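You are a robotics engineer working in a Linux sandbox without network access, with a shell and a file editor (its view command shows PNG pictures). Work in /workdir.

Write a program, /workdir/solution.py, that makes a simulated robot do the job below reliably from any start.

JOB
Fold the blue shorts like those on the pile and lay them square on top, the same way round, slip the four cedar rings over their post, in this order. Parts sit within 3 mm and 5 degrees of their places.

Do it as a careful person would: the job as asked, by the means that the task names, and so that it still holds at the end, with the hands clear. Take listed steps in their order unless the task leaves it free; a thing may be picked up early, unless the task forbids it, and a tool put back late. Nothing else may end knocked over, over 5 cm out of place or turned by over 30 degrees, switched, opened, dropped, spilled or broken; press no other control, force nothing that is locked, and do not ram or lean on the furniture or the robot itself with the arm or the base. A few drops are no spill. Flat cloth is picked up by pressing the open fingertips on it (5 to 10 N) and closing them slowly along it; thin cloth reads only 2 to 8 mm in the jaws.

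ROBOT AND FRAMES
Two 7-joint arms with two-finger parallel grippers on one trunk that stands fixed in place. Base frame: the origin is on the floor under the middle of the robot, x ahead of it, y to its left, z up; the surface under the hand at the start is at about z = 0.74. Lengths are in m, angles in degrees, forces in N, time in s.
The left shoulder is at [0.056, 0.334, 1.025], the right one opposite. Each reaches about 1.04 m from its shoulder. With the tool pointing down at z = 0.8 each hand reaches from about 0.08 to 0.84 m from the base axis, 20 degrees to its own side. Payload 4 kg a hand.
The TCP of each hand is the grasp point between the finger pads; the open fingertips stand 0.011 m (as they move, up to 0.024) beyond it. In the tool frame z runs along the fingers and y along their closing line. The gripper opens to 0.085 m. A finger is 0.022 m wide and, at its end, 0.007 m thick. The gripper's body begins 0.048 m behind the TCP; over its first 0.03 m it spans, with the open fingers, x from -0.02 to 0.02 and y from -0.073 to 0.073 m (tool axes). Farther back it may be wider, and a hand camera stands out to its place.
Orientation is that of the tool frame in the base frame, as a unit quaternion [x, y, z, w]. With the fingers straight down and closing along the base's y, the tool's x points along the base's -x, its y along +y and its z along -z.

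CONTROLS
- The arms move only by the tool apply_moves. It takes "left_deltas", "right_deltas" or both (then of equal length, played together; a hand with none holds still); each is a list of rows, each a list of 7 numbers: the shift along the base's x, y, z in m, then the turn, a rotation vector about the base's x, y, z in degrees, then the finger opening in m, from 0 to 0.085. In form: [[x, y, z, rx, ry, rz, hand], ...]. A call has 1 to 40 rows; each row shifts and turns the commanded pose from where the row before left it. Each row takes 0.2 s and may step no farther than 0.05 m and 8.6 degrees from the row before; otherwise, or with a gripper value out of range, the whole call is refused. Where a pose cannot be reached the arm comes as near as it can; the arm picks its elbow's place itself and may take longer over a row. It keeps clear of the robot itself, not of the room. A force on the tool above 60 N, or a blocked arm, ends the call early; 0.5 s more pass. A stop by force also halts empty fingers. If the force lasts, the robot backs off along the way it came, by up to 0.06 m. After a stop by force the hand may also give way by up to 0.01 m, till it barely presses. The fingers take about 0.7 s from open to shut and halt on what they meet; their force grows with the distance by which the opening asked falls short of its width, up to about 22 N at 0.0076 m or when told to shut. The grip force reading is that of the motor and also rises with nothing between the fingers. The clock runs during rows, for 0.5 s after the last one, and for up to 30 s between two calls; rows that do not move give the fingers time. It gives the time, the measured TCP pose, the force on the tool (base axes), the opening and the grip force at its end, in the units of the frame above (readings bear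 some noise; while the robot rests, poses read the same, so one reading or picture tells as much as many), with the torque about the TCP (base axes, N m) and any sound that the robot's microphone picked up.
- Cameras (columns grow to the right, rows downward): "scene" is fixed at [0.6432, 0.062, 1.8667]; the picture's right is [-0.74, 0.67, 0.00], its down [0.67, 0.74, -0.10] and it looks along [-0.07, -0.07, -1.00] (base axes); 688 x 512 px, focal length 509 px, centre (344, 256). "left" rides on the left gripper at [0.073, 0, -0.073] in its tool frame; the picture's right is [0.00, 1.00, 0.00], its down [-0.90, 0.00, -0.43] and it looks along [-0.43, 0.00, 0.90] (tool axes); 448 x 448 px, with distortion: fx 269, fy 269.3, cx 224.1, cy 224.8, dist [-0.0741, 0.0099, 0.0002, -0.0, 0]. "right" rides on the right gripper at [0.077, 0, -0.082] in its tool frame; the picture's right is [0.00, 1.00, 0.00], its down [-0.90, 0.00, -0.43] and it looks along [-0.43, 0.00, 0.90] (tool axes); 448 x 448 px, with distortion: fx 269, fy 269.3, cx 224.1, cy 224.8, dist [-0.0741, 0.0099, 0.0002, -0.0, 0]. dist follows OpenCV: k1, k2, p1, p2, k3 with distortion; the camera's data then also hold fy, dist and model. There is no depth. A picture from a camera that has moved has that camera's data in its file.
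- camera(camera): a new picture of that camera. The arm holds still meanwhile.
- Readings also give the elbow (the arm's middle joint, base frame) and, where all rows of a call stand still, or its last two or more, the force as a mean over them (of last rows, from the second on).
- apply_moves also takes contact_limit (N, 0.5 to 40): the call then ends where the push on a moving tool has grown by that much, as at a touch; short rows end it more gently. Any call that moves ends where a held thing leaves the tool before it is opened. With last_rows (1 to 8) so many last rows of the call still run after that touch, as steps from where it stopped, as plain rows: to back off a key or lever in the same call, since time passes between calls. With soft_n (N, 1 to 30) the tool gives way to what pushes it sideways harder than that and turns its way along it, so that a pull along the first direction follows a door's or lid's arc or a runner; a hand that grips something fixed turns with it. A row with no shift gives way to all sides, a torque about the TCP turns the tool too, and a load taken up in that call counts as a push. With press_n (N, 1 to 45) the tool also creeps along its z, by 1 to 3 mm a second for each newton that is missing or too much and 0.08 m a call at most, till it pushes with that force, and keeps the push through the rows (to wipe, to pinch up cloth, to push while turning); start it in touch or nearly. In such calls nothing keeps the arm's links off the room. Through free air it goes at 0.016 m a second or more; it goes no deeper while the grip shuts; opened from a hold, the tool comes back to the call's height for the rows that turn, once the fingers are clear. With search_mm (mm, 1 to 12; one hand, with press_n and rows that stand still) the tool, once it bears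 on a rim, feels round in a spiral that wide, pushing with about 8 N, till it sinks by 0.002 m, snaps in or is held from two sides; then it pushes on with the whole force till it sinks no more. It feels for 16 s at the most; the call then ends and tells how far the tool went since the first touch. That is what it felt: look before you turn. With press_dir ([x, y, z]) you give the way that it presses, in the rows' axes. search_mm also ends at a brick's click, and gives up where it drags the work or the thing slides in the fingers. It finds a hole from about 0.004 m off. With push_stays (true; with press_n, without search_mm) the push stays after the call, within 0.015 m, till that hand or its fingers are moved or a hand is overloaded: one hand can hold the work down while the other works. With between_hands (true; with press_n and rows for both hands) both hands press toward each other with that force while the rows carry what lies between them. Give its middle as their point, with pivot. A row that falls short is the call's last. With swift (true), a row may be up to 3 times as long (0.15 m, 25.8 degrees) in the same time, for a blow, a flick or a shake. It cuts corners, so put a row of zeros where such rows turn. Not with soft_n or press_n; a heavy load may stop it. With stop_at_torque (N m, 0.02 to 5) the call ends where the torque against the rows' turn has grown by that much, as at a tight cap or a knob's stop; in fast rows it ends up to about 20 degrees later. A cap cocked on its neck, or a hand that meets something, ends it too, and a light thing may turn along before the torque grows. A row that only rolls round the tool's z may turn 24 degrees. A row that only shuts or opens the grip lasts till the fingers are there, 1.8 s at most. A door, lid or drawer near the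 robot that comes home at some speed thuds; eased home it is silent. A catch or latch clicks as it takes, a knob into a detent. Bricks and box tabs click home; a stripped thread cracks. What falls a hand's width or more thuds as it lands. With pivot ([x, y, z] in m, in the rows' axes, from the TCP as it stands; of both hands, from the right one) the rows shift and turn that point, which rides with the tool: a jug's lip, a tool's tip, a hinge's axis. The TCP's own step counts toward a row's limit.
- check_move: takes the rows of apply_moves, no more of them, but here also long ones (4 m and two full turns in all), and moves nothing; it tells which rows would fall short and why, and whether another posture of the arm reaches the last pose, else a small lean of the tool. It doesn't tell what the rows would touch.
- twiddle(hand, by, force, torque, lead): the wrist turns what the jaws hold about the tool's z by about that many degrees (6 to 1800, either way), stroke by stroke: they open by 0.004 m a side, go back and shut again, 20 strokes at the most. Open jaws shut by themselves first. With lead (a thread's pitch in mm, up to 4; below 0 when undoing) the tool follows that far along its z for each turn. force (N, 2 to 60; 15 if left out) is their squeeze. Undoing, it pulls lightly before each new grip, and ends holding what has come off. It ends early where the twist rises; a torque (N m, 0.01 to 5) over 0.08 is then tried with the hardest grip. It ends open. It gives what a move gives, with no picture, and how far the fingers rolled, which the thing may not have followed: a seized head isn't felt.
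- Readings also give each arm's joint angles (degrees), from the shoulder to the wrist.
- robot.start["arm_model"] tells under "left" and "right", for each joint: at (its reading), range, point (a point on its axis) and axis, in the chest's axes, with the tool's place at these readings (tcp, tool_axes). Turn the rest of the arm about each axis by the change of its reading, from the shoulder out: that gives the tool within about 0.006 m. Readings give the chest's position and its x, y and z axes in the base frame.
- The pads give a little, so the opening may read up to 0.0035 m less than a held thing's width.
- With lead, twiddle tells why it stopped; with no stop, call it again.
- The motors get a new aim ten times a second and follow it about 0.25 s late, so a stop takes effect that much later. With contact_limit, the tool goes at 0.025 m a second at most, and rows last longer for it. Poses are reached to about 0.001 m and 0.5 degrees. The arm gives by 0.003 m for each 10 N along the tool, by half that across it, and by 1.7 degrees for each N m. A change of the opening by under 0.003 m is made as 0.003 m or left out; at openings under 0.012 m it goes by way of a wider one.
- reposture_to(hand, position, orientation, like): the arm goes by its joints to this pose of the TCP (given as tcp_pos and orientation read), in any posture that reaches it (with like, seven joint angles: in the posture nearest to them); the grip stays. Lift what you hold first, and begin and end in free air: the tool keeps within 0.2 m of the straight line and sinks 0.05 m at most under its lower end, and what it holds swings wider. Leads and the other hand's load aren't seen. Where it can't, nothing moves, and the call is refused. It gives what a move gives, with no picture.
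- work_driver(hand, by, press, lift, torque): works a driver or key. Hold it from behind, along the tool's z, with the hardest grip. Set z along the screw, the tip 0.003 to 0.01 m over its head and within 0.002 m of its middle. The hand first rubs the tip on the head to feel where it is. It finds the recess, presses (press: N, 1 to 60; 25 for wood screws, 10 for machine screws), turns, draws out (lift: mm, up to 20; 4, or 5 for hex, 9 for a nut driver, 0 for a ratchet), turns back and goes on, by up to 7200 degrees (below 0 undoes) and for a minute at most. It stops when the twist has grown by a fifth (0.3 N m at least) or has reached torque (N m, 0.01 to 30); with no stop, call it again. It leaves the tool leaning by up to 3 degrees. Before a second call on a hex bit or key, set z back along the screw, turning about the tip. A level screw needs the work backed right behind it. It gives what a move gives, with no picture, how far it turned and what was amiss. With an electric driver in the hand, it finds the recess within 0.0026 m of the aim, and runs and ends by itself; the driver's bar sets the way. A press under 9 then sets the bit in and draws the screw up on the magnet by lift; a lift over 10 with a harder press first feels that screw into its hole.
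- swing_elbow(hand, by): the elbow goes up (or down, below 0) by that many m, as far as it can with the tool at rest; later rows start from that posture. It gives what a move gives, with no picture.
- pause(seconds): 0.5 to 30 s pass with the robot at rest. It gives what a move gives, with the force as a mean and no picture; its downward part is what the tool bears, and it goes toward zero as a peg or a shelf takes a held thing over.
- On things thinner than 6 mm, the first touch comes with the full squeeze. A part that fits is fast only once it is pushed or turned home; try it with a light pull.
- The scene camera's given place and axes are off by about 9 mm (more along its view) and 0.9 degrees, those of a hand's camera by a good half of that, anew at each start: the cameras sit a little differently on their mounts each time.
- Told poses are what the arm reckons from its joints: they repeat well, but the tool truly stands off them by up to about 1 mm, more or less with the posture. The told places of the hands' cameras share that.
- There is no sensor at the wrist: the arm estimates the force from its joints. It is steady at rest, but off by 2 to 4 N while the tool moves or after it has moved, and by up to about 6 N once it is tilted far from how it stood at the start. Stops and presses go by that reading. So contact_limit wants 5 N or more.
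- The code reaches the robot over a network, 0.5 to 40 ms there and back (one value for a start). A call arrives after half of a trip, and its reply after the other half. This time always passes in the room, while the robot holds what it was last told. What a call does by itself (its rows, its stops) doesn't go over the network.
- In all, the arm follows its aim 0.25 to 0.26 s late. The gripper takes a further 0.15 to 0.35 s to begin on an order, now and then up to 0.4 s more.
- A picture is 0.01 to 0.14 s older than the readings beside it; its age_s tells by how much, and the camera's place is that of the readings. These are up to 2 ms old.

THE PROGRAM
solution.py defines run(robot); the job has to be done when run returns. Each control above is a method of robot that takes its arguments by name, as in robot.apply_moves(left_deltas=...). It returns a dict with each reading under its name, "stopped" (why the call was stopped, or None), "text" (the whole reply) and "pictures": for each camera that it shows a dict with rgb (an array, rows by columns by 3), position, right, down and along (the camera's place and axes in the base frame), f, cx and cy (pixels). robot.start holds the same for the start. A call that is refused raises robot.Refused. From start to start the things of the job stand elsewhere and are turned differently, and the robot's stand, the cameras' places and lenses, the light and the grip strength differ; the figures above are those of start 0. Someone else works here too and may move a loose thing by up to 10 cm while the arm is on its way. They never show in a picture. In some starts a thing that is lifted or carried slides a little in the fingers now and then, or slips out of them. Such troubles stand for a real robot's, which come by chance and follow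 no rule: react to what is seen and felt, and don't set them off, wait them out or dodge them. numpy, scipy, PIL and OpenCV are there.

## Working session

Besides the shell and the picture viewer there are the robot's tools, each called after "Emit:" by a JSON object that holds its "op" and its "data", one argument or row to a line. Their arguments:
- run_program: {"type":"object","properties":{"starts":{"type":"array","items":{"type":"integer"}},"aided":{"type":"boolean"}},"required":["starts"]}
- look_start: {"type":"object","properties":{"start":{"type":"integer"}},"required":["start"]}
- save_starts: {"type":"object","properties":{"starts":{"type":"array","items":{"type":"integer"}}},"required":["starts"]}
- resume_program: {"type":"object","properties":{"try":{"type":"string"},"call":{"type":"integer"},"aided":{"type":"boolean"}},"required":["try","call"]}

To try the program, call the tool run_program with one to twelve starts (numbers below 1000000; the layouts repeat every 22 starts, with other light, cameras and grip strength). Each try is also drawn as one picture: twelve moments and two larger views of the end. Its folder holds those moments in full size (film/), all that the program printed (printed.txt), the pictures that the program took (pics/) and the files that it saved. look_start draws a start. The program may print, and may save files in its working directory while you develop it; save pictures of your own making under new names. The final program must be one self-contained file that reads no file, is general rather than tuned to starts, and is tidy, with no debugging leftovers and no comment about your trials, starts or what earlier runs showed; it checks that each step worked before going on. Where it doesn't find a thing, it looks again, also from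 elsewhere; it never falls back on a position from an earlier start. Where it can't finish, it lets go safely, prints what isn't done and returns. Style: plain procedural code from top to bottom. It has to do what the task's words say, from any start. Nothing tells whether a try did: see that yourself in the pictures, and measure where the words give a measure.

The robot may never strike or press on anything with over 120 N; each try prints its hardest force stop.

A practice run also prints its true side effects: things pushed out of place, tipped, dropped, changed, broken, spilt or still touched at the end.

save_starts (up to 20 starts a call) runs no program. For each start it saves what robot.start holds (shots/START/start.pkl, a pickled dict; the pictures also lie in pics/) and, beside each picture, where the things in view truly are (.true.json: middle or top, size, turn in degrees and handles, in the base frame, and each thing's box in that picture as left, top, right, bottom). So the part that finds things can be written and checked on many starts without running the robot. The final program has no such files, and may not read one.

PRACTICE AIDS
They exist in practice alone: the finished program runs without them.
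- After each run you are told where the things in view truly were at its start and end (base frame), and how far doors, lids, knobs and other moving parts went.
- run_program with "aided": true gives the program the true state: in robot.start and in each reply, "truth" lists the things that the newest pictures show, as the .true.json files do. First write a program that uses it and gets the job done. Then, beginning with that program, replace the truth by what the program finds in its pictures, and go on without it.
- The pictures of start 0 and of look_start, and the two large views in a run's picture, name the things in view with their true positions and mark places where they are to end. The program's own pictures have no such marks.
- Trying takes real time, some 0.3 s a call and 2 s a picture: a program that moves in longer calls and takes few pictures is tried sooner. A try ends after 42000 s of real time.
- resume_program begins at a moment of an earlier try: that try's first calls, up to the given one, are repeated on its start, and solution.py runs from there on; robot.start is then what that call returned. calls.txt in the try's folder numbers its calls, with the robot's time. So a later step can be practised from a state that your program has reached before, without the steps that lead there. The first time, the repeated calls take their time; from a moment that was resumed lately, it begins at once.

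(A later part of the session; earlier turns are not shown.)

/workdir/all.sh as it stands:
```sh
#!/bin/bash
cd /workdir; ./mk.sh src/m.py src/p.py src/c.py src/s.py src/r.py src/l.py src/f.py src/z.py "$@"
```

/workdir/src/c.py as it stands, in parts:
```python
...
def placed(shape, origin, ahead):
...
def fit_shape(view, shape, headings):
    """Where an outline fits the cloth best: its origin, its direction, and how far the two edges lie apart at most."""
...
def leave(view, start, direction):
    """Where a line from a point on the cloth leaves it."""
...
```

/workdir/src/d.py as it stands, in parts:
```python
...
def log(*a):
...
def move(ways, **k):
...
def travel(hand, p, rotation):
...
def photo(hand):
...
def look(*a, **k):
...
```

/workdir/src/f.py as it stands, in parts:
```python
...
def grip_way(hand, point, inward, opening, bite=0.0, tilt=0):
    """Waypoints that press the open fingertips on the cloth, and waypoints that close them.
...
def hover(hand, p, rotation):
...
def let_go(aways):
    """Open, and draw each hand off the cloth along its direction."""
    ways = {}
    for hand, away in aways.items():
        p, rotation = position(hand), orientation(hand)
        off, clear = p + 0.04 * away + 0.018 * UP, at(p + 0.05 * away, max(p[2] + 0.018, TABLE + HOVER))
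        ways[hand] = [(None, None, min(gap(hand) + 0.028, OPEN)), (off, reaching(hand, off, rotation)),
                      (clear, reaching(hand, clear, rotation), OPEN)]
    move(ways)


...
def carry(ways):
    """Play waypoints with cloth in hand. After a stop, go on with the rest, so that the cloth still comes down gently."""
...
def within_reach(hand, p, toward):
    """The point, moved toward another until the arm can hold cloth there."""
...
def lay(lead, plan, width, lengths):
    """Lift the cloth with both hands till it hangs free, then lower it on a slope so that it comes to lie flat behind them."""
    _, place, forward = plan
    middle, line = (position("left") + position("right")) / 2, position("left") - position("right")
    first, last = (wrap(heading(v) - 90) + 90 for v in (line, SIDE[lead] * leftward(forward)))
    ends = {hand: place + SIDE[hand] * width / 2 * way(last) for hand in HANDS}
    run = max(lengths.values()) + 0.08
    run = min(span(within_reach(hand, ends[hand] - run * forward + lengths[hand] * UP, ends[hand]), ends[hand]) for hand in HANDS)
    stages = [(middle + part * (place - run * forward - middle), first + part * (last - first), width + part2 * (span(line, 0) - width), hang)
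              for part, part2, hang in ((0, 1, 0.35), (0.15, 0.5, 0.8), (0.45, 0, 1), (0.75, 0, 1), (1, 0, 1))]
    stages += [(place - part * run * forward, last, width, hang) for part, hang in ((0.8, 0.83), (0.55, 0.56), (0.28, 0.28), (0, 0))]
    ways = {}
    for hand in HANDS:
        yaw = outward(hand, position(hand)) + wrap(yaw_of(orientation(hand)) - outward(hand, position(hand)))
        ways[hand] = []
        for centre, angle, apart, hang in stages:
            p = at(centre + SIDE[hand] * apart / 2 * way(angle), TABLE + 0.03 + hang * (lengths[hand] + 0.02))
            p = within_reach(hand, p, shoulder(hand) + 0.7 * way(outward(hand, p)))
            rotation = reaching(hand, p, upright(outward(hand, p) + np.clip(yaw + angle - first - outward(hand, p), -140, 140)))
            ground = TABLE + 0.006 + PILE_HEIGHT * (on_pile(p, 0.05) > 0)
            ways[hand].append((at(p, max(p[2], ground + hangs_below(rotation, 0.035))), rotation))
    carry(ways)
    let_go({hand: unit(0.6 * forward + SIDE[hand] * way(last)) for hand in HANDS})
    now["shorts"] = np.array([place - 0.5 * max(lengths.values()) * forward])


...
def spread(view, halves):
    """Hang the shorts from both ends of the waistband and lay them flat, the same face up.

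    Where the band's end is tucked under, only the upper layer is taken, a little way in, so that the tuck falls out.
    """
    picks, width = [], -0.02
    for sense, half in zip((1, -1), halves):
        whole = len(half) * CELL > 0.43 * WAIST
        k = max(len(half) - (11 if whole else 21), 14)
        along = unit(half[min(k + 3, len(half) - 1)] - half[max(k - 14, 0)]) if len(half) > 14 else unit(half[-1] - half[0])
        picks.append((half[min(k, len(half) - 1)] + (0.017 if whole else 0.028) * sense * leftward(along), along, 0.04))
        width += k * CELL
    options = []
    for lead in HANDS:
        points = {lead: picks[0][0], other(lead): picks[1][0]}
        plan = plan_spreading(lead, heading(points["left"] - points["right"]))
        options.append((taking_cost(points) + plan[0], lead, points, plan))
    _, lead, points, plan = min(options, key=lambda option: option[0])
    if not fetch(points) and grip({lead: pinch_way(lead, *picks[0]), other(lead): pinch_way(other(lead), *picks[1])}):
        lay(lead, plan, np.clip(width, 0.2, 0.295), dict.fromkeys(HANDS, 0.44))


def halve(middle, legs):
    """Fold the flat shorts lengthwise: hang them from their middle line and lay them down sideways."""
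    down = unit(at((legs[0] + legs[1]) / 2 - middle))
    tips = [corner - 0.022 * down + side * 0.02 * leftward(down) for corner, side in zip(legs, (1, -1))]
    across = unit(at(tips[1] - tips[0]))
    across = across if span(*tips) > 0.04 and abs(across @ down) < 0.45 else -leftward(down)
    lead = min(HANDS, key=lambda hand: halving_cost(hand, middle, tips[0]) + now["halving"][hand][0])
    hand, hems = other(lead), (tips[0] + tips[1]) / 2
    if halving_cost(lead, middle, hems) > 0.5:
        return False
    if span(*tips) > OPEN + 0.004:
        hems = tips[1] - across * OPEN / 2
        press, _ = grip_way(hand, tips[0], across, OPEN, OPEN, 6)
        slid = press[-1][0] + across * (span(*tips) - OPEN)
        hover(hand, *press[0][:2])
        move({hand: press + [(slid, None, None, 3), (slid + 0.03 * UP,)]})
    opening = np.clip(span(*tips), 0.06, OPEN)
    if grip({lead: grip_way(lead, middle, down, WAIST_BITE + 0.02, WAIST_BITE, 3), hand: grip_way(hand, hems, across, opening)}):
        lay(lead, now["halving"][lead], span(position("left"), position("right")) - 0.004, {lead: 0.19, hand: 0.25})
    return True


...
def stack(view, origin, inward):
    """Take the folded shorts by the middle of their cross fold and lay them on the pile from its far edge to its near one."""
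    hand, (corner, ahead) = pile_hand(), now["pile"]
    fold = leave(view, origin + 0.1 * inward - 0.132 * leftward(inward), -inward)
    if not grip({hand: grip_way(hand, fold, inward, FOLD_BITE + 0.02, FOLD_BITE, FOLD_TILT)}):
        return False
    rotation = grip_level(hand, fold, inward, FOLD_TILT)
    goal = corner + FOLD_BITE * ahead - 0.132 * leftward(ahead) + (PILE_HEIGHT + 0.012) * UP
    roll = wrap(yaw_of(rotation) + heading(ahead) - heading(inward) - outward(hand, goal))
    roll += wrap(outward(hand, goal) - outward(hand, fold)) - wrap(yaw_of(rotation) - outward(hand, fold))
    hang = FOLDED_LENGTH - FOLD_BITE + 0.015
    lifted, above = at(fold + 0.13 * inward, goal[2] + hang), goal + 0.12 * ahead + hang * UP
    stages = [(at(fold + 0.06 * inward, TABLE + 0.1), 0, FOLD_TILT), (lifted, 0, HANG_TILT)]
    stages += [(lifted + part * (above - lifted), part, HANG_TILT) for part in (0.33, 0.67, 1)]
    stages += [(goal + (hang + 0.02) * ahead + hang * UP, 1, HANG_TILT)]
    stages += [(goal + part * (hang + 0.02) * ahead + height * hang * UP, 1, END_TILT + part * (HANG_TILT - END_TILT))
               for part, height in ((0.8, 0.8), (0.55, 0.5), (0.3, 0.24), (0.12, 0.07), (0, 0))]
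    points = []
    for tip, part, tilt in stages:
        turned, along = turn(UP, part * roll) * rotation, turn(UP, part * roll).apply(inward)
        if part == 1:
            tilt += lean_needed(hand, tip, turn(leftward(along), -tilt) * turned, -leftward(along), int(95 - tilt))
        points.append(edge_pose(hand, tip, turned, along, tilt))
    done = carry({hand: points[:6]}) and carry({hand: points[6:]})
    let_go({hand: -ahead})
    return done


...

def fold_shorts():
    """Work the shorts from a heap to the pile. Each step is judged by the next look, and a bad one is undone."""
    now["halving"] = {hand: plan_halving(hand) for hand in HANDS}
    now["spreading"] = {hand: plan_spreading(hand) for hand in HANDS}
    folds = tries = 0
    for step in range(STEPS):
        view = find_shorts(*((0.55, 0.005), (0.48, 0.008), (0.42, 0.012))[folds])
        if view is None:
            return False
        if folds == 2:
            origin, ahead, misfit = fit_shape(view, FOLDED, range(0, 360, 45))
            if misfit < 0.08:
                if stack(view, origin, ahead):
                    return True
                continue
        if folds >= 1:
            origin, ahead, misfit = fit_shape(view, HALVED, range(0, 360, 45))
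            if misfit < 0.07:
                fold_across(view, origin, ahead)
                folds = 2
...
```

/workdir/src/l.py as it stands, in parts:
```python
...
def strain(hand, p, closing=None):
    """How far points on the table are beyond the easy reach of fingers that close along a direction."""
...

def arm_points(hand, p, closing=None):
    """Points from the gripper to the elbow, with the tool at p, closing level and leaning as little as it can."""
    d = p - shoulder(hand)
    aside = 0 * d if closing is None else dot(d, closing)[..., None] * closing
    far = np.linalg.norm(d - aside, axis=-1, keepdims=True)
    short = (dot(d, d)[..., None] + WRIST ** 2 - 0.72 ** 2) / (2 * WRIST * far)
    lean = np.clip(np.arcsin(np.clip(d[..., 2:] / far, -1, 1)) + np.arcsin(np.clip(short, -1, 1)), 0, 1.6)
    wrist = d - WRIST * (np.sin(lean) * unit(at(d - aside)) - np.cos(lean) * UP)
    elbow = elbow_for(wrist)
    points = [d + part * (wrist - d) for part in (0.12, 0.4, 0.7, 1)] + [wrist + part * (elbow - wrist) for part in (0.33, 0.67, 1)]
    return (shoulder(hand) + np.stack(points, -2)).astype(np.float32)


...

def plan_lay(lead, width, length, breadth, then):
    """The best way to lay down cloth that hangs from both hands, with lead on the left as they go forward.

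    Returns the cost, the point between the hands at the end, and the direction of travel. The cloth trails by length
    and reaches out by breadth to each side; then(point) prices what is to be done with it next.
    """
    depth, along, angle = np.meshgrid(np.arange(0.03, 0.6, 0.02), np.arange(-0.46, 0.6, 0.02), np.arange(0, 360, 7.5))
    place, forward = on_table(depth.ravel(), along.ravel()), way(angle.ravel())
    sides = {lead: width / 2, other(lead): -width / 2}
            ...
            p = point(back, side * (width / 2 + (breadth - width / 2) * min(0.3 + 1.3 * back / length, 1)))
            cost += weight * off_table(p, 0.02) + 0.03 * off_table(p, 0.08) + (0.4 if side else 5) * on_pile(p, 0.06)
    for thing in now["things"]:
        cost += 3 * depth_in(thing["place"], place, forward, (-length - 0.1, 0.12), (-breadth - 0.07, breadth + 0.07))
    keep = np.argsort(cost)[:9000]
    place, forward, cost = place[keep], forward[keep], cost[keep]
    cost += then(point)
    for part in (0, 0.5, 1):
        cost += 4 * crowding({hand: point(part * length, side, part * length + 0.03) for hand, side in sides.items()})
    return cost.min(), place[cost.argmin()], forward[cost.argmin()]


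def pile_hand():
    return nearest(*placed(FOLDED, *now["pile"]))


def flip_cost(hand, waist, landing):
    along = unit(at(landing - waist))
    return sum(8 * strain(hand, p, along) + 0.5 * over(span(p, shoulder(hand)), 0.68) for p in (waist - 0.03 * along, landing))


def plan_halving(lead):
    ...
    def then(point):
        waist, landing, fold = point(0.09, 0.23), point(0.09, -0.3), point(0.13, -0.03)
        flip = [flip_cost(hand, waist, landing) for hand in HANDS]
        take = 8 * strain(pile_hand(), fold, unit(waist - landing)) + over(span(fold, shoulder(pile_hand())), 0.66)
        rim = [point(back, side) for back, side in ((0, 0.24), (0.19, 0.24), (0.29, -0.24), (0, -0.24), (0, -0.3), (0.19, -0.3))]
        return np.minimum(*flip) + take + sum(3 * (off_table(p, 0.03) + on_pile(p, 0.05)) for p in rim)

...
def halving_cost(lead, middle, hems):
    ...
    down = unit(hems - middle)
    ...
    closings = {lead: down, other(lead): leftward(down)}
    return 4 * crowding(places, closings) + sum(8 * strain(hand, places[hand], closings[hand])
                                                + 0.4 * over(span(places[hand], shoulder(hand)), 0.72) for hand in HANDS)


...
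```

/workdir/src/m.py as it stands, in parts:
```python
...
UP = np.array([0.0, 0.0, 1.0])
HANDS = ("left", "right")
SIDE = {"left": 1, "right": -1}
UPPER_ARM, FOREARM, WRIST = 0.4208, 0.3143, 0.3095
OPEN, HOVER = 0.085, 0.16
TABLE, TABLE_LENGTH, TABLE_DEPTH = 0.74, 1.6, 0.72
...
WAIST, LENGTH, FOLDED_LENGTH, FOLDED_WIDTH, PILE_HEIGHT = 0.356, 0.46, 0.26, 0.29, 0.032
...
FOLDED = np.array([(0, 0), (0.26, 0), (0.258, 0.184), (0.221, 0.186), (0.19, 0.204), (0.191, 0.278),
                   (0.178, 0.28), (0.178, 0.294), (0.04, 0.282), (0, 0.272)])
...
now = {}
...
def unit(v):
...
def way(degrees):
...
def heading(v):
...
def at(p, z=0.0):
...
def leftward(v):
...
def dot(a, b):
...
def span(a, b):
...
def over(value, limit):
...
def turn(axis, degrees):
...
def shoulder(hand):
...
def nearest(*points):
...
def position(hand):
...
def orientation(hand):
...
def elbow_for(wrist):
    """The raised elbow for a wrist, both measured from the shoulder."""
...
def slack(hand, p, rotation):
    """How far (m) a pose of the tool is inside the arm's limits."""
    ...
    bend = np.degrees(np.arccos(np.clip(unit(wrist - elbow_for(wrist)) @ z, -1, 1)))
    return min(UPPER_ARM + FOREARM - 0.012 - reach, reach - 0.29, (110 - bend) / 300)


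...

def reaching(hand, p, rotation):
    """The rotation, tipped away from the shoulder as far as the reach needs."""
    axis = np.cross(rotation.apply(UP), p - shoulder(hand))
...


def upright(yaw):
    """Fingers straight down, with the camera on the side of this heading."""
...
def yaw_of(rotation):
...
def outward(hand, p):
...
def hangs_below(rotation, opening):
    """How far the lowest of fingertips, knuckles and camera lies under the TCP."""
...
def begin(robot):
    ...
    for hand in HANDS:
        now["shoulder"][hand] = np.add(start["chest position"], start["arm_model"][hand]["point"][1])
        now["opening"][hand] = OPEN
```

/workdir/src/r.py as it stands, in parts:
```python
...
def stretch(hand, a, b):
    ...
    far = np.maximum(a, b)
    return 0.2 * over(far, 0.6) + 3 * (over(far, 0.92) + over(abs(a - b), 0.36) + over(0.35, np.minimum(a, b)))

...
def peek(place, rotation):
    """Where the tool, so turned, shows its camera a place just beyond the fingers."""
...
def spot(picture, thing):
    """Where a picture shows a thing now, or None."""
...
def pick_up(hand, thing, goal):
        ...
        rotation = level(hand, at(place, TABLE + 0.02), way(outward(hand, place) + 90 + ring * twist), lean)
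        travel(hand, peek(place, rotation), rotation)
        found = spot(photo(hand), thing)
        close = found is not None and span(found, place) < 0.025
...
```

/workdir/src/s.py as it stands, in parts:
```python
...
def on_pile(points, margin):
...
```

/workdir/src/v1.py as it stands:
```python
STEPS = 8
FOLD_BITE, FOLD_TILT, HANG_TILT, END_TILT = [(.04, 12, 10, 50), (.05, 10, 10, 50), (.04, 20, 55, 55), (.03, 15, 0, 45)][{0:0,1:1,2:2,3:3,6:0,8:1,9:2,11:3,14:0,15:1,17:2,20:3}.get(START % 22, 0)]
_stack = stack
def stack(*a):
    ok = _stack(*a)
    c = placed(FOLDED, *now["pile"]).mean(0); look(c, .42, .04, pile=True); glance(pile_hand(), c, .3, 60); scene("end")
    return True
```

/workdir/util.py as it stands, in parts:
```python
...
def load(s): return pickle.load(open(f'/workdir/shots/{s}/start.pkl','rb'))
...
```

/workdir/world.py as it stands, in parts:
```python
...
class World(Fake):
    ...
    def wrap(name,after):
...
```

```bash
cd /workdir && for s in 1 3 4 17 20 21 2; do echo == $s; grep WARN /tmp/x_start$s/log.txt | sort -k4,4 -r | awk '{k=$2 $3; if(c[k]++<1) print}' | cut -c1-170; done; grep -B1 -A1 "list_things" /tmp/x_start4/log.txt | cut -c1-330 | tail -4;  grep "shift" /tmp/x_start4/log.txt | cut -c1-200; grep "SURVEY\|find_table" /tmp/x_start4/log.txt | cut -c1-300; grep -A6 "> stack" /tmp/x_start3/log.txt | cut -c1-200
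```

```text
== 1
WARN ['reach', 'halve'] 0.03 [[0.388, 0.565, 1.025], 0, 35] [[0.823, -0.226, 0.759], 50, -59]
== 3
WARN ['reach', 'stack'] 0.135 [[0.391, 0.563, 1.025], 0, 35] [[0.242, -0.728, 0.859], 67, 32]
WARN ['reach', 'thread'] 0.014 [[0.391, 0.563, 1.025], 0, 35] [[0.033, -0.686, 0.9], 24, -95]
WARN ['close', 'spread'] 0.006 [[0.385, -0.433, 1.23], 50, 30] [[0.594, -0.642, 1.23], 18, 40]
== 4
WARN ['close', 'spread'] 0.06 [[0.855, 0.279, 0.931], 20, -61] [[0.537, 0.28, 0.931], 16, 87]
WARN ['reach', 'stack'] 0.019 [[0.387, 0.565, 1.025], 0, 35] [[0.597, 0.363, 0.767], 28, 5]
== 17
WARN ['reach', 'thread'] 0.068 [[0.387, 0.565, 1.025], 0, 35] [[0.396, -0.501, 0.9], 38, -26]
WARN ['reach', 'halve'] 0.025 [[0.826, 0.226, 0.785], 6, 59] [[0.385, -0.564, 1.025], 0, -35]
== 20
WARN ['reach', 'stack'] 0.068 [[0.392, 0.563, 1.025], 0, 35] [[0.307, -0.692, 0.819], 45, 45]
WARN ['reach', 'thread'] 0.023 [[0.392, 0.563, 1.025], 0, 35] [[0.082, -0.715, 0.9], 30, -87]
WARN ['close', 'spread'] 0.014 [[0.466, -0.555, 1.23], 80, 44] [[0.722, -0.702, 1.23], 38, 56]
== 21
WARN ['reach', 'halve'] 0.043 [[0.929, 0.212, 0.788], 23, 22] [[0.39, -0.565, 1.025], 0, -35]
WARN ['reach', 'stack'] 0.024 [[0.385, 0.564, 1.025], 0, 35] [[0.561, -0.311, 0.859], 50, -92]
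WARN ['close', 'halve'] 0.007 [[0.919, 0.206, 0.766], 36, 20] [[0.539, 0.067, 0.764], 3, 114]
== 2
WARN ['close', 'spread'] 0.045 [[0.546, 0.698, 1.23], 18, -52] [[0.311, 0.519, 1.23], 60, 123]
WARN ['close', 'open_out'] 0.007 [[0.642, 0.661, 1.138], 16, 37] [[0.412, 0.531, 1.138], 60, 77]
--
< thread True
< list_things [{'kind': 'post', 'place': [0.54, 0.729, 0.747]}]
< thread_rings True
> shift real=9 left {'kind': 'post', 'place': [0.54, 0.729, 0.747]} [0.526, 0.946, 0.747]
< shift True
> shift real=9 right {'kind': 'ring', 'place': [0.515, -0.199, 0.748]} [0.506, -0.154, 0.748]
< shift True
> shift real=9 right {'kind': 'ring', 'place': [0.466, -0.061, 0.748]} [0.526, -0.294, 0.748]
< shift True
> shift real=9 left {'kind': 'ring', 'place': [0.58, 0.619, 0.748]} [0.666, 0.846, 0.748]
< shift True
> shift real=9 left {'kind': 'ring', 'place': [0.563, 0.831, 0.748]} [0.666, 0.946, 0.748]
< shift True
> shift real=15 left {'kind': 'post', 'place': [0.526, 0.946, 0.747]} [0.541, 0.73, 0.747]
< shift True
< find_table [[0.416, -0.318, 0.74], [1.0, 0.0, 0.0]]
< find_table [[0.416, 0.286, 0.74], [1.0, 0.0, 0.0]]
< find_table [[0.416, 0.286, 0.74], [1.0, 0.0, 0.0]]
SURVEY True {'scene': [0.0, 0.0, 0.0, 0.0, 0.0, 0.0], 'right': [0.001, -0.001, 0.03, -0.001, 0.0, 0.01], 'left': [0.0, 0.002, -0.012, 0.003, -0.002, -0.01]} [[0.585, 0.05, 0.74], [0.993, 0.121, 0.0]]
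> stack real=12 <view> [0.73, -0.503, 0.74] [-0.256, -0.967, 0.0]
   move t=234.2 real=12 r:[0.603, -0.467, 0.767] lean15 F[0.0, 0.0, 0.0] g0.05 
   move t=235.5 real=12 r:[0.599, -0.485, 0.765] lean15 F[0.0, 0.0, 0.0] g0.006 
< grip True
   move t=240.0 real=12 r:[0.445, -0.968, 1.052] lean18 F[0.0, 0.0, 0.0] g0.006 
   move t=243.5 real=12 r:[0.273, -0.761, 0.8] lean47 F[0.0, 0.0, 0.0] g0.006 
WARN ['reach', 'stack'] 0.025 [[0.391, 0.563, 1.025], 0, 35] [[0.269, -0.757, 0.803], 51, 21]
```

```bash
cd /workdir && python - <<'E'
import pickle
print(pickle.load(open('shots/0/start.pkl','rb'))['arm_model']['right']['range'])
s=open('src/m.py').read()
old=s[s.index('    options = []\n    for lean in range(0, most'):s.index('def reaching')]
new='''    options = []
    for lean in sorted(range(-50, most + 1, 2), key=abs):
        options.append((slack(hand, p, turn(axis, lean) * rotation), lean))
        if options[-1][0] > 0:
            break
    return max(options)[1]


'''
s=s.replace(old,new).replace('"""The rotation, tipped away from the shoulder as far as the reach needs."""','"""The rotation, tipped away from the shoulder or toward it as far as the reach needs."""').replace("reach - 0.29,","reach - 0.27,")
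open('src/m.py','w').write(s)

s=open('src/l.py').read()
old=s[s.index('def arm_points'):s.index('def plan_lay')]
new='''def least_lean(hand, p, closing=None):
    """The fingers' direction at points where the tool closes level along a direction and leans as little as it can."""
    d = p - shoulder(hand)
    aside = 0 * d if closing is None else dot(d, closing)[..., None] * closing
    far = np.linalg.norm(d - aside, axis=-1, keepdims=True)
    short = (dot(d, d)[..., None] + WRIST ** 2 - 0.72 ** 2) / (2 * WRIST * far)
    lean = np.clip(np.arcsin(np.clip(d[..., 2:] / far, -1, 1)) + np.arcsin(np.clip(short, -1, 1)), 0, 1.6)
    return np.sin(lean) * unit(at(d - aside)) - np.cos(lean) * UP


def crowding(places, fingers=None):
    """How much too close the arms come with the hands at these places and their fingers in these directions."""
    limbs = []
    for hand in HANDS:
        tcp = places[hand] - shoulder(hand)
        wrist = tcp - WRIST * (fingers[hand] if fingers else least_lean(hand, places[hand]))
        elbow = elbow_for(wrist)
        points = [tcp + part * (wrist - tcp) for part in (0.12, 0.4, 0.7, 1)] + [(wrist + elbow) / 2, elbow, elbow / 2]
        limbs.append((shoulder(hand) + np.stack(points, -2)).astype(np.float32))
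    apart = np.linalg.norm(limbs[0][..., :, None, :] - limbs[1][..., None, :, :], axis=-1).min((-1, -2))
    return over(0.19, apart) + over(places["right"][..., 1], places["left"][..., 1])


'''
s=s.replace(old,new)
s=s.replace('''    return 4 * crowding(places, closings) + sum(8 * strain(hand, places[hand], closings[hand])
                                                + 0.4 * over(span(places[hand], shoulder(hand)), 0.72) for hand in HANDS)
''','''    cost = 4 * crowding(places, {hand: least_lean(hand, places[hand], closings[hand]) for hand in HANDS})
    return cost + sum(8 * strain(h, places[h], closings[h]) + 0.4 * over(span(places[h], shoulder(h)), 0.72) for h in HANDS)
''')
old=s[s.index('def pile_hand'):s.index('def flip_cost')]
new='''def stack_cost(hand, fold, inward):
    """The cost for a hand of taking the folded shorts by their cross fold and laying them on the pile."""
    far = placed(np.array([(0.3, 0.132)]), *now["pile"])[0] - shoulder(hand)
    return (8 * strain(hand, fold, inward) + over(span(fold, shoulder(hand)), 0.66)
            + 5 * over(span(far, 0), 0.98) + 0.1 * abs(np.cross(unit(far), now["pile"][1])[2]))


'''
s=s.replace(old,new)
s=s.replace('''        take = 8 * strain(pile_hand(), fold, unit(waist - landing)) + over(span(fold, shoulder(pile_hand())), 0.66)
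''','''        take = [stack_cost(hand, fold, unit(waist - landing)) for hand in HANDS]
''').replace("return np.minimum(*flip) + take + sum","return np.minimum(*flip) + np.minimum(*take) + sum")
open('src/l.py','w').write(s)

s=open('src/f.py').read()
old=s[s.index('    ways = {}\n    for hand in HANDS:\n        yaw = outward'):s.index('    let_go({hand: unit(0.6 * forward')]
new='''
    def waypoints(hand, lean):
        yaw = outward(hand, position(hand)) + wrap(yaw_of(orientation(hand)) - outward(hand, position(hand)))
        for centre, angle, apart, hang in stages:
            p = at(centre + SIDE[hand] * apart / 2 * way(angle), TABLE + 0.03 + hang * (lengths[hand] + 0.02))
            p = within_reach(hand, p, shoulder(hand) + 0.7 * way(outward(hand, p)))
            out = outward(hand, p)
            rotation = reaching(hand, p, turn(way(out - 90), lean) * upright(out + np.clip(yaw + angle - first - out, -140, 140)))
            ground = TABLE + 0.006 + PILE_HEIGHT * (on_pile(p, 0.05) > 0)
            yield at(p, max(p[2], ground + hangs_below(rotation, 0.035))), rotation

    def tightness(ways):
        places = {hand: np.array([p for p, _ in ways[hand]]) for hand in HANDS}
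        return over(crowding(places, {hand: np.array([r.apply(UP) for _, r in ways[hand]]) for hand in HANDS}), 0.02).sum()

    carry(min(({hand: list(waypoints(hand, lean)) for hand, lean in zip(HANDS, leans)}
               for leans in ((0, 0), (35, 0), (0, 35), (60, 0), (0, 60))), key=tightness))
'''
s=s.replace(old,new)
s=s.replace('''        slid = press[-1][0] + across * (span(*tips) - OPEN)
        hover(hand, *press[0][:2])
        move({hand: press + [(slid, None, None, 3), (slid + 0.03 * UP,)]})
''','''        slid, _ = grip_way(hand, tips[1] - across * OPEN, across, OPEN, OPEN, 6)
        hover(hand, *press[0][:2])
        move({hand: press + [(*slid[-1][:3], 3), slid[0]]})
''')
s=s.replace('''    hand, (corner, ahead) = pile_hand(), now["pile"]
    fold = leave(view, origin + 0.1 * inward - 0.132 * leftward(inward), -inward)
''','''    corner, ahead = now["pile"]
    fold = leave(view, origin + 0.1 * inward - 0.132 * leftward(inward), -inward)
    hand = min(HANDS, key=lambda hand: stack_cost(hand, fold, inward))
''')
s=s.replace('''        if folds == 2:
            origin''','''        if folds == 2:
            find_pile()
            origin''')
s=s.replace('''def fold_shorts():''','''def find_pile():
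    """Look again where the pile lies."""
    view = look(placed(FOLDED, *now["pile"]).mean(0), 0.42, PILE_HEIGHT - 0.004, pile=True)
    origin, ahead, misfit = fit_shape(view, FOLDED, [heading(now["pile"][1])]) if view else (None, None, 1)
    if misfit < 0.02:
        now["pile"] = origin, ahead


def fold_shorts():''')
open('src/f.py','w').write(s)
s=open('src/r.py').read()
s=s.replace("over(abs(a - b), 0.36)","over(abs(a - b), 0.27)").replace('''        travel(hand, peek(place, rotation), rotation)
        found = spot(photo(hand), thing)''','''        looking = reaching(hand, peek(place, rotation), rotation)
        travel(hand, peek(place, looking), looking)
        found = spot(photo(hand), thing)''')
open('src/r.py','w').write(s)
s=open('src/v1.py').read().replace("pile_hand()","nearest(c)"); open('src/v1.py','w').write(s)
E
./all.sh src/d.py src/v1.py; (python world.py 0 1 2 3 4 6 7 8 9 10 > /tmp/a.txt 2>&1 & python world.py 11 13 14 15 16 17 19 20 21 > /tmp/b.txt 2>&1; wait); cat /tmp/a.txt /tmp/b.txt | sed "s/('j7', '[a-z_]*'): [0-9.]*,* *//g; s/'//g; s/ pile 0.0.*//; s/rings \[\([0-3]\..,* *\)*\]//" | paste - -
```

```text
[[-175.0, 175.0], [-126.0, 126.0], [-175.0, 175.0], [2.0, 145.0], [-175.0, 175.0], [-117.0, 117.0], [-175.0, 175.0]]
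0 | open:r c0.23 u0.13 v0.30 h135 | flat:l c0.22 u0.41 v-0.00 h-60 | HALVED:r c0.08 u0.03 v0.06 h-180	    {} 
1 | open:l c0.31 u0.47 v0.14 h15 | flat:r c0.26 u0.14 v-0.04 h-112 | HALVED:r c0.08 u0.06 v-0.01 h-180	    {} 
2 | open:r c1.09 u0.13 v0.22 h106 | flat:l c0.98 u0.21 v-0.28 h-89 | HALVED:r c0.16 u0.21 v0.08 h128	    {} 
3 | open:r c0.34 u0.31 v-0.10 h-83 | flat:l c0.33 u0.21 v0.40 h105 | HALVED:l c0.05 u0.33 v0.08 h30	    {} 
4 | open:r c0.35 u0.17 v0.30 h120 | flat:l c0.33 u0.43 v-0.10 h-67 | HALVED:r c0.05 u0.11 v0.06 h-173	    {(close, spread): 0.022} 
6 | open:r c0.20 u0.17 v0.26 h128 | flat:l c0.20 u0.41 v-0.14 h-60 | HALVED:r c0.09 u0.05 v-0.00 h-180	    {} 
7 | open:r c0.87 u0.17 v0.20 h106 | flat:l c0.83 u0.21 v-0.30 h-89 | HALVED:r c0.08 u0.15 v0.12 h151	    {(close, spread): 0.007} 
8 | open:r c0.21 u0.15 v0.34 h128 | flat:l c0.20 u0.37 v-0.02 h-67 | HALVED:r c0.07 u0.05 v0.12 h-180	    {} 
9 | open:l c0.27 u0.49 v0.08 h15 | flat:r c0.22 u0.15 v-0.12 h-112 | HALVED:r c0.07 u0.05 v0.00 h-180	    {} 
10 | open:r c0.44 u0.31 v-0.02 h-83 | flat:l c0.43 u0.25 v0.36 h105 | HALVED:l c0.05 u0.35 v0.10 h30	    {(close, spread): 0.007, } 
11 | open:r c0.22 u0.19 v0.34 h128 | flat:l c0.22 u0.42 v-0.00 h-60 | HALVED:r c0.08 u0.06 v0.07 h-180	    {} 
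13 | open:r c1.07 u0.15 v0.28 h98 | flat:l c0.94 u0.19 v-0.18 h-90 | HALVED:r c0.15 u0.23 v0.14 h128	    {(close, spread): 0.004} 
14 | open:r c0.60 u0.25 v0.24 h98 | flat:l c0.60 u0.25 v-0.22 h-83 | HALVED:r c0.15 u0.19 v0.12 h142	    {(close, spread): 0.013} 
15 | open:r c0.17 u0.15 v0.30 h128 | flat:l c0.17 u0.41 v-0.00 h-60 | HALVED:r c0.06 u0.05 v0.08 h-180	    {} 
16 | open:r c0.21 u0.14 v0.31 h120 | flat:l c0.20 u0.37 v-0.02 h-67 | HALVED:r c0.09 u0.05 v0.13 h-180	    {} 
17 | open:l c0.19 u0.37 v0.24 h60 | flat:r c0.15 u0.17 v-0.10 h-112 | HALVED:r c0.06 u0.11 v-0.02 h-165	    {} 
19 | open:l c0.15 u0.37 v0.26 h60 | flat:r c0.12 u0.17 v-0.10 h-112 | HALVED:r c0.04 u0.11 v-0.04 h-165	    {} 
20 | open:r c0.37 u0.25 v0.04 h-90 | flat:l c0.36 u0.21 v0.46 h105 | HALVED:l c0.08 u0.33 v0.24 h38	    {(close, spread): 0.0} 
21 | open:r c0.20 u0.17 v0.28 h128 | flat:l c0.20 u0.41 v-0.10 h-60 | HALVED:r c0.08 u0.05 v0.04 h-180	    {} 
```

```bash
cd /workdir && sed -i 's/cost += 4 \* crowding({hand: point(part/cost += 1.5 * crowding({hand: point(part/' src/l.py && ./all.sh src/d.py src/v1.py && python plans.py 2 13 7 14 3 10; (python world.py 2 7 10 4 > /tmp/a.txt 2>&1 & python world.py 13 14 3 11 > /tmp/b.txt 2>&1; wait); cat /tmp/a.txt /tmp/b.txt | sed "s/('j7', '[a-z_]*'): [0-9.]*,* *//g; s/'//g; s/ pile 0.0.*//; s/rings \[\([0-3]\..,* *\)*\]//" | paste - -
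```

```text
2 | half l0.38 r0.16 | spread l0.70 r0.95 | open l1.36 r0.83
13 | half l0.39 r0.15 | spread l0.70 r0.94 | open l1.29 r0.89
7 | half l0.16 r0.08 | spread l0.51 r0.54 | open l0.74 r0.59
14 | half l0.22 r0.15 | spread l0.40 r0.52 | open l0.59 r0.44
3 | half l0.05 r0.07 | spread l0.23 r0.51 | open l0.58 r0.26
10 | half l0.05 r0.07 | spread l0.22 r0.46 | open l0.53 r0.25
2 | open:r c0.85 u0.13 v0.22 h106 | flat:l c0.74 u0.19 v-0.28 h-96 | HALVED:r c0.16 u0.21 v0.08 h128	    {} 
7 | open:r c0.56 u0.17 v0.20 h106 | flat:l c0.52 u0.21 v-0.24 h-89 | HALVED:r c0.08 u0.15 v0.12 h151	    {(close, spread): 0.008} 
10 | open:r c0.31 u0.31 v-0.02 h-83 | flat:l c0.30 u0.25 v0.36 h98 | HALVED:l c0.05 u0.35 v0.10 h30	    {} 
4 | open:r c0.28 u0.17 v0.30 h120 | flat:l c0.26 u0.43 v-0.10 h-67 | HALVED:r c0.05 u0.11 v0.06 h-173	    {(close, spread): 0.022} 
13 | open:r c0.86 u0.15 v0.30 h98 | flat:l c0.73 u0.17 v-0.18 h-98 | HALVED:r c0.15 u0.23 v0.14 h128	    {} 
14 | open:r c0.44 u0.27 v0.18 h90 | flat:l c0.41 u0.23 v-0.22 h-105 | HALVED:r c0.15 u0.19 v0.12 h142	    {(close, spread): 0.016} 
3 | open:r c0.28 u0.31 v-0.10 h-83 | flat:l c0.26 u0.23 v0.36 h105 | HALVED:l c0.05 u0.33 v0.08 h30	    {} 
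11 | open:r c0.22 u0.19 v0.34 h128 | flat:l c0.22 u0.42 v-0.00 h-60 | HALVED:r c0.08 u0.06 v0.07 h-180	    {} 
```

View /workdir/v/a.png

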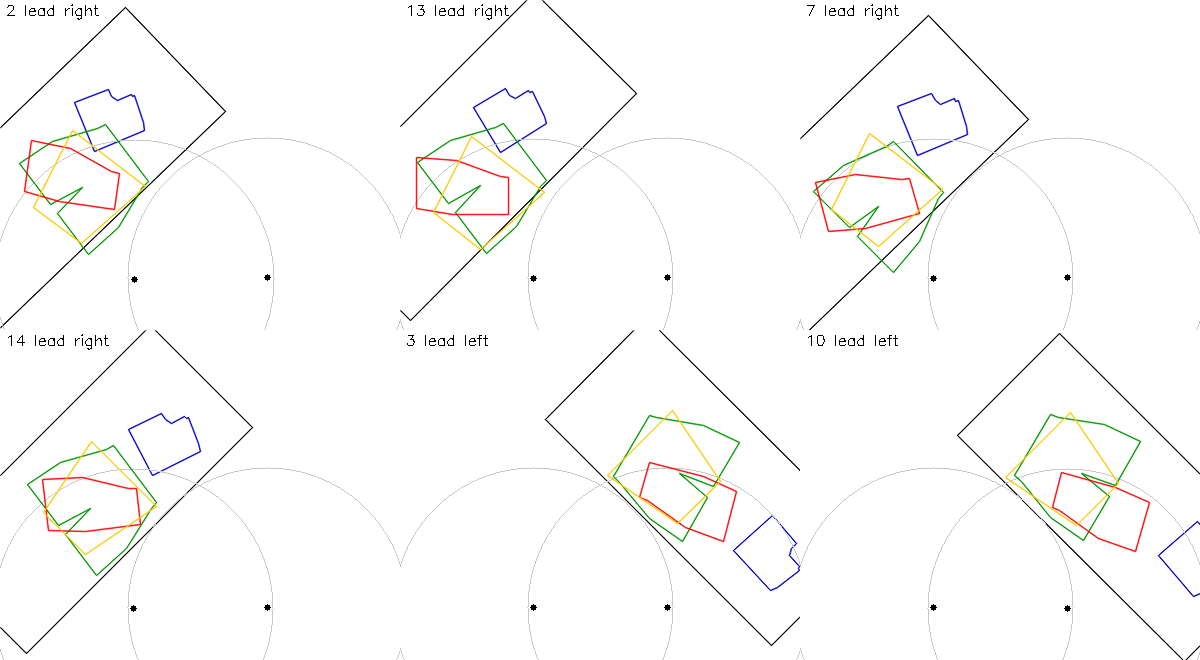

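```bash
cd /workdir && cat >> src/d.py <<'E'
_fold_shorts = fold_shorts
def fold_shorts():
    try: return _fold_shorts()
    except Exception: log(traceback.format_exc()); print("EXC"); return False
E
./all.sh src/d.py src/v1.py && python world.py 8 | cut -c1-200
```

```text
8 | open:r c0.20 u0.15 v0.34 h128 | flat:l c0.19 u0.37 v-0.00 h-67 | HALVED:r c0.07 u0.05 v0.12 h-180
    {('j7', 'calibrate'): 180.0, ('j7', 'open_out'): 177.772} rings [1.4, 0.7, 1.6, 0.6] pile 0.0004 t=368.2 pics=57 cpu=11
```

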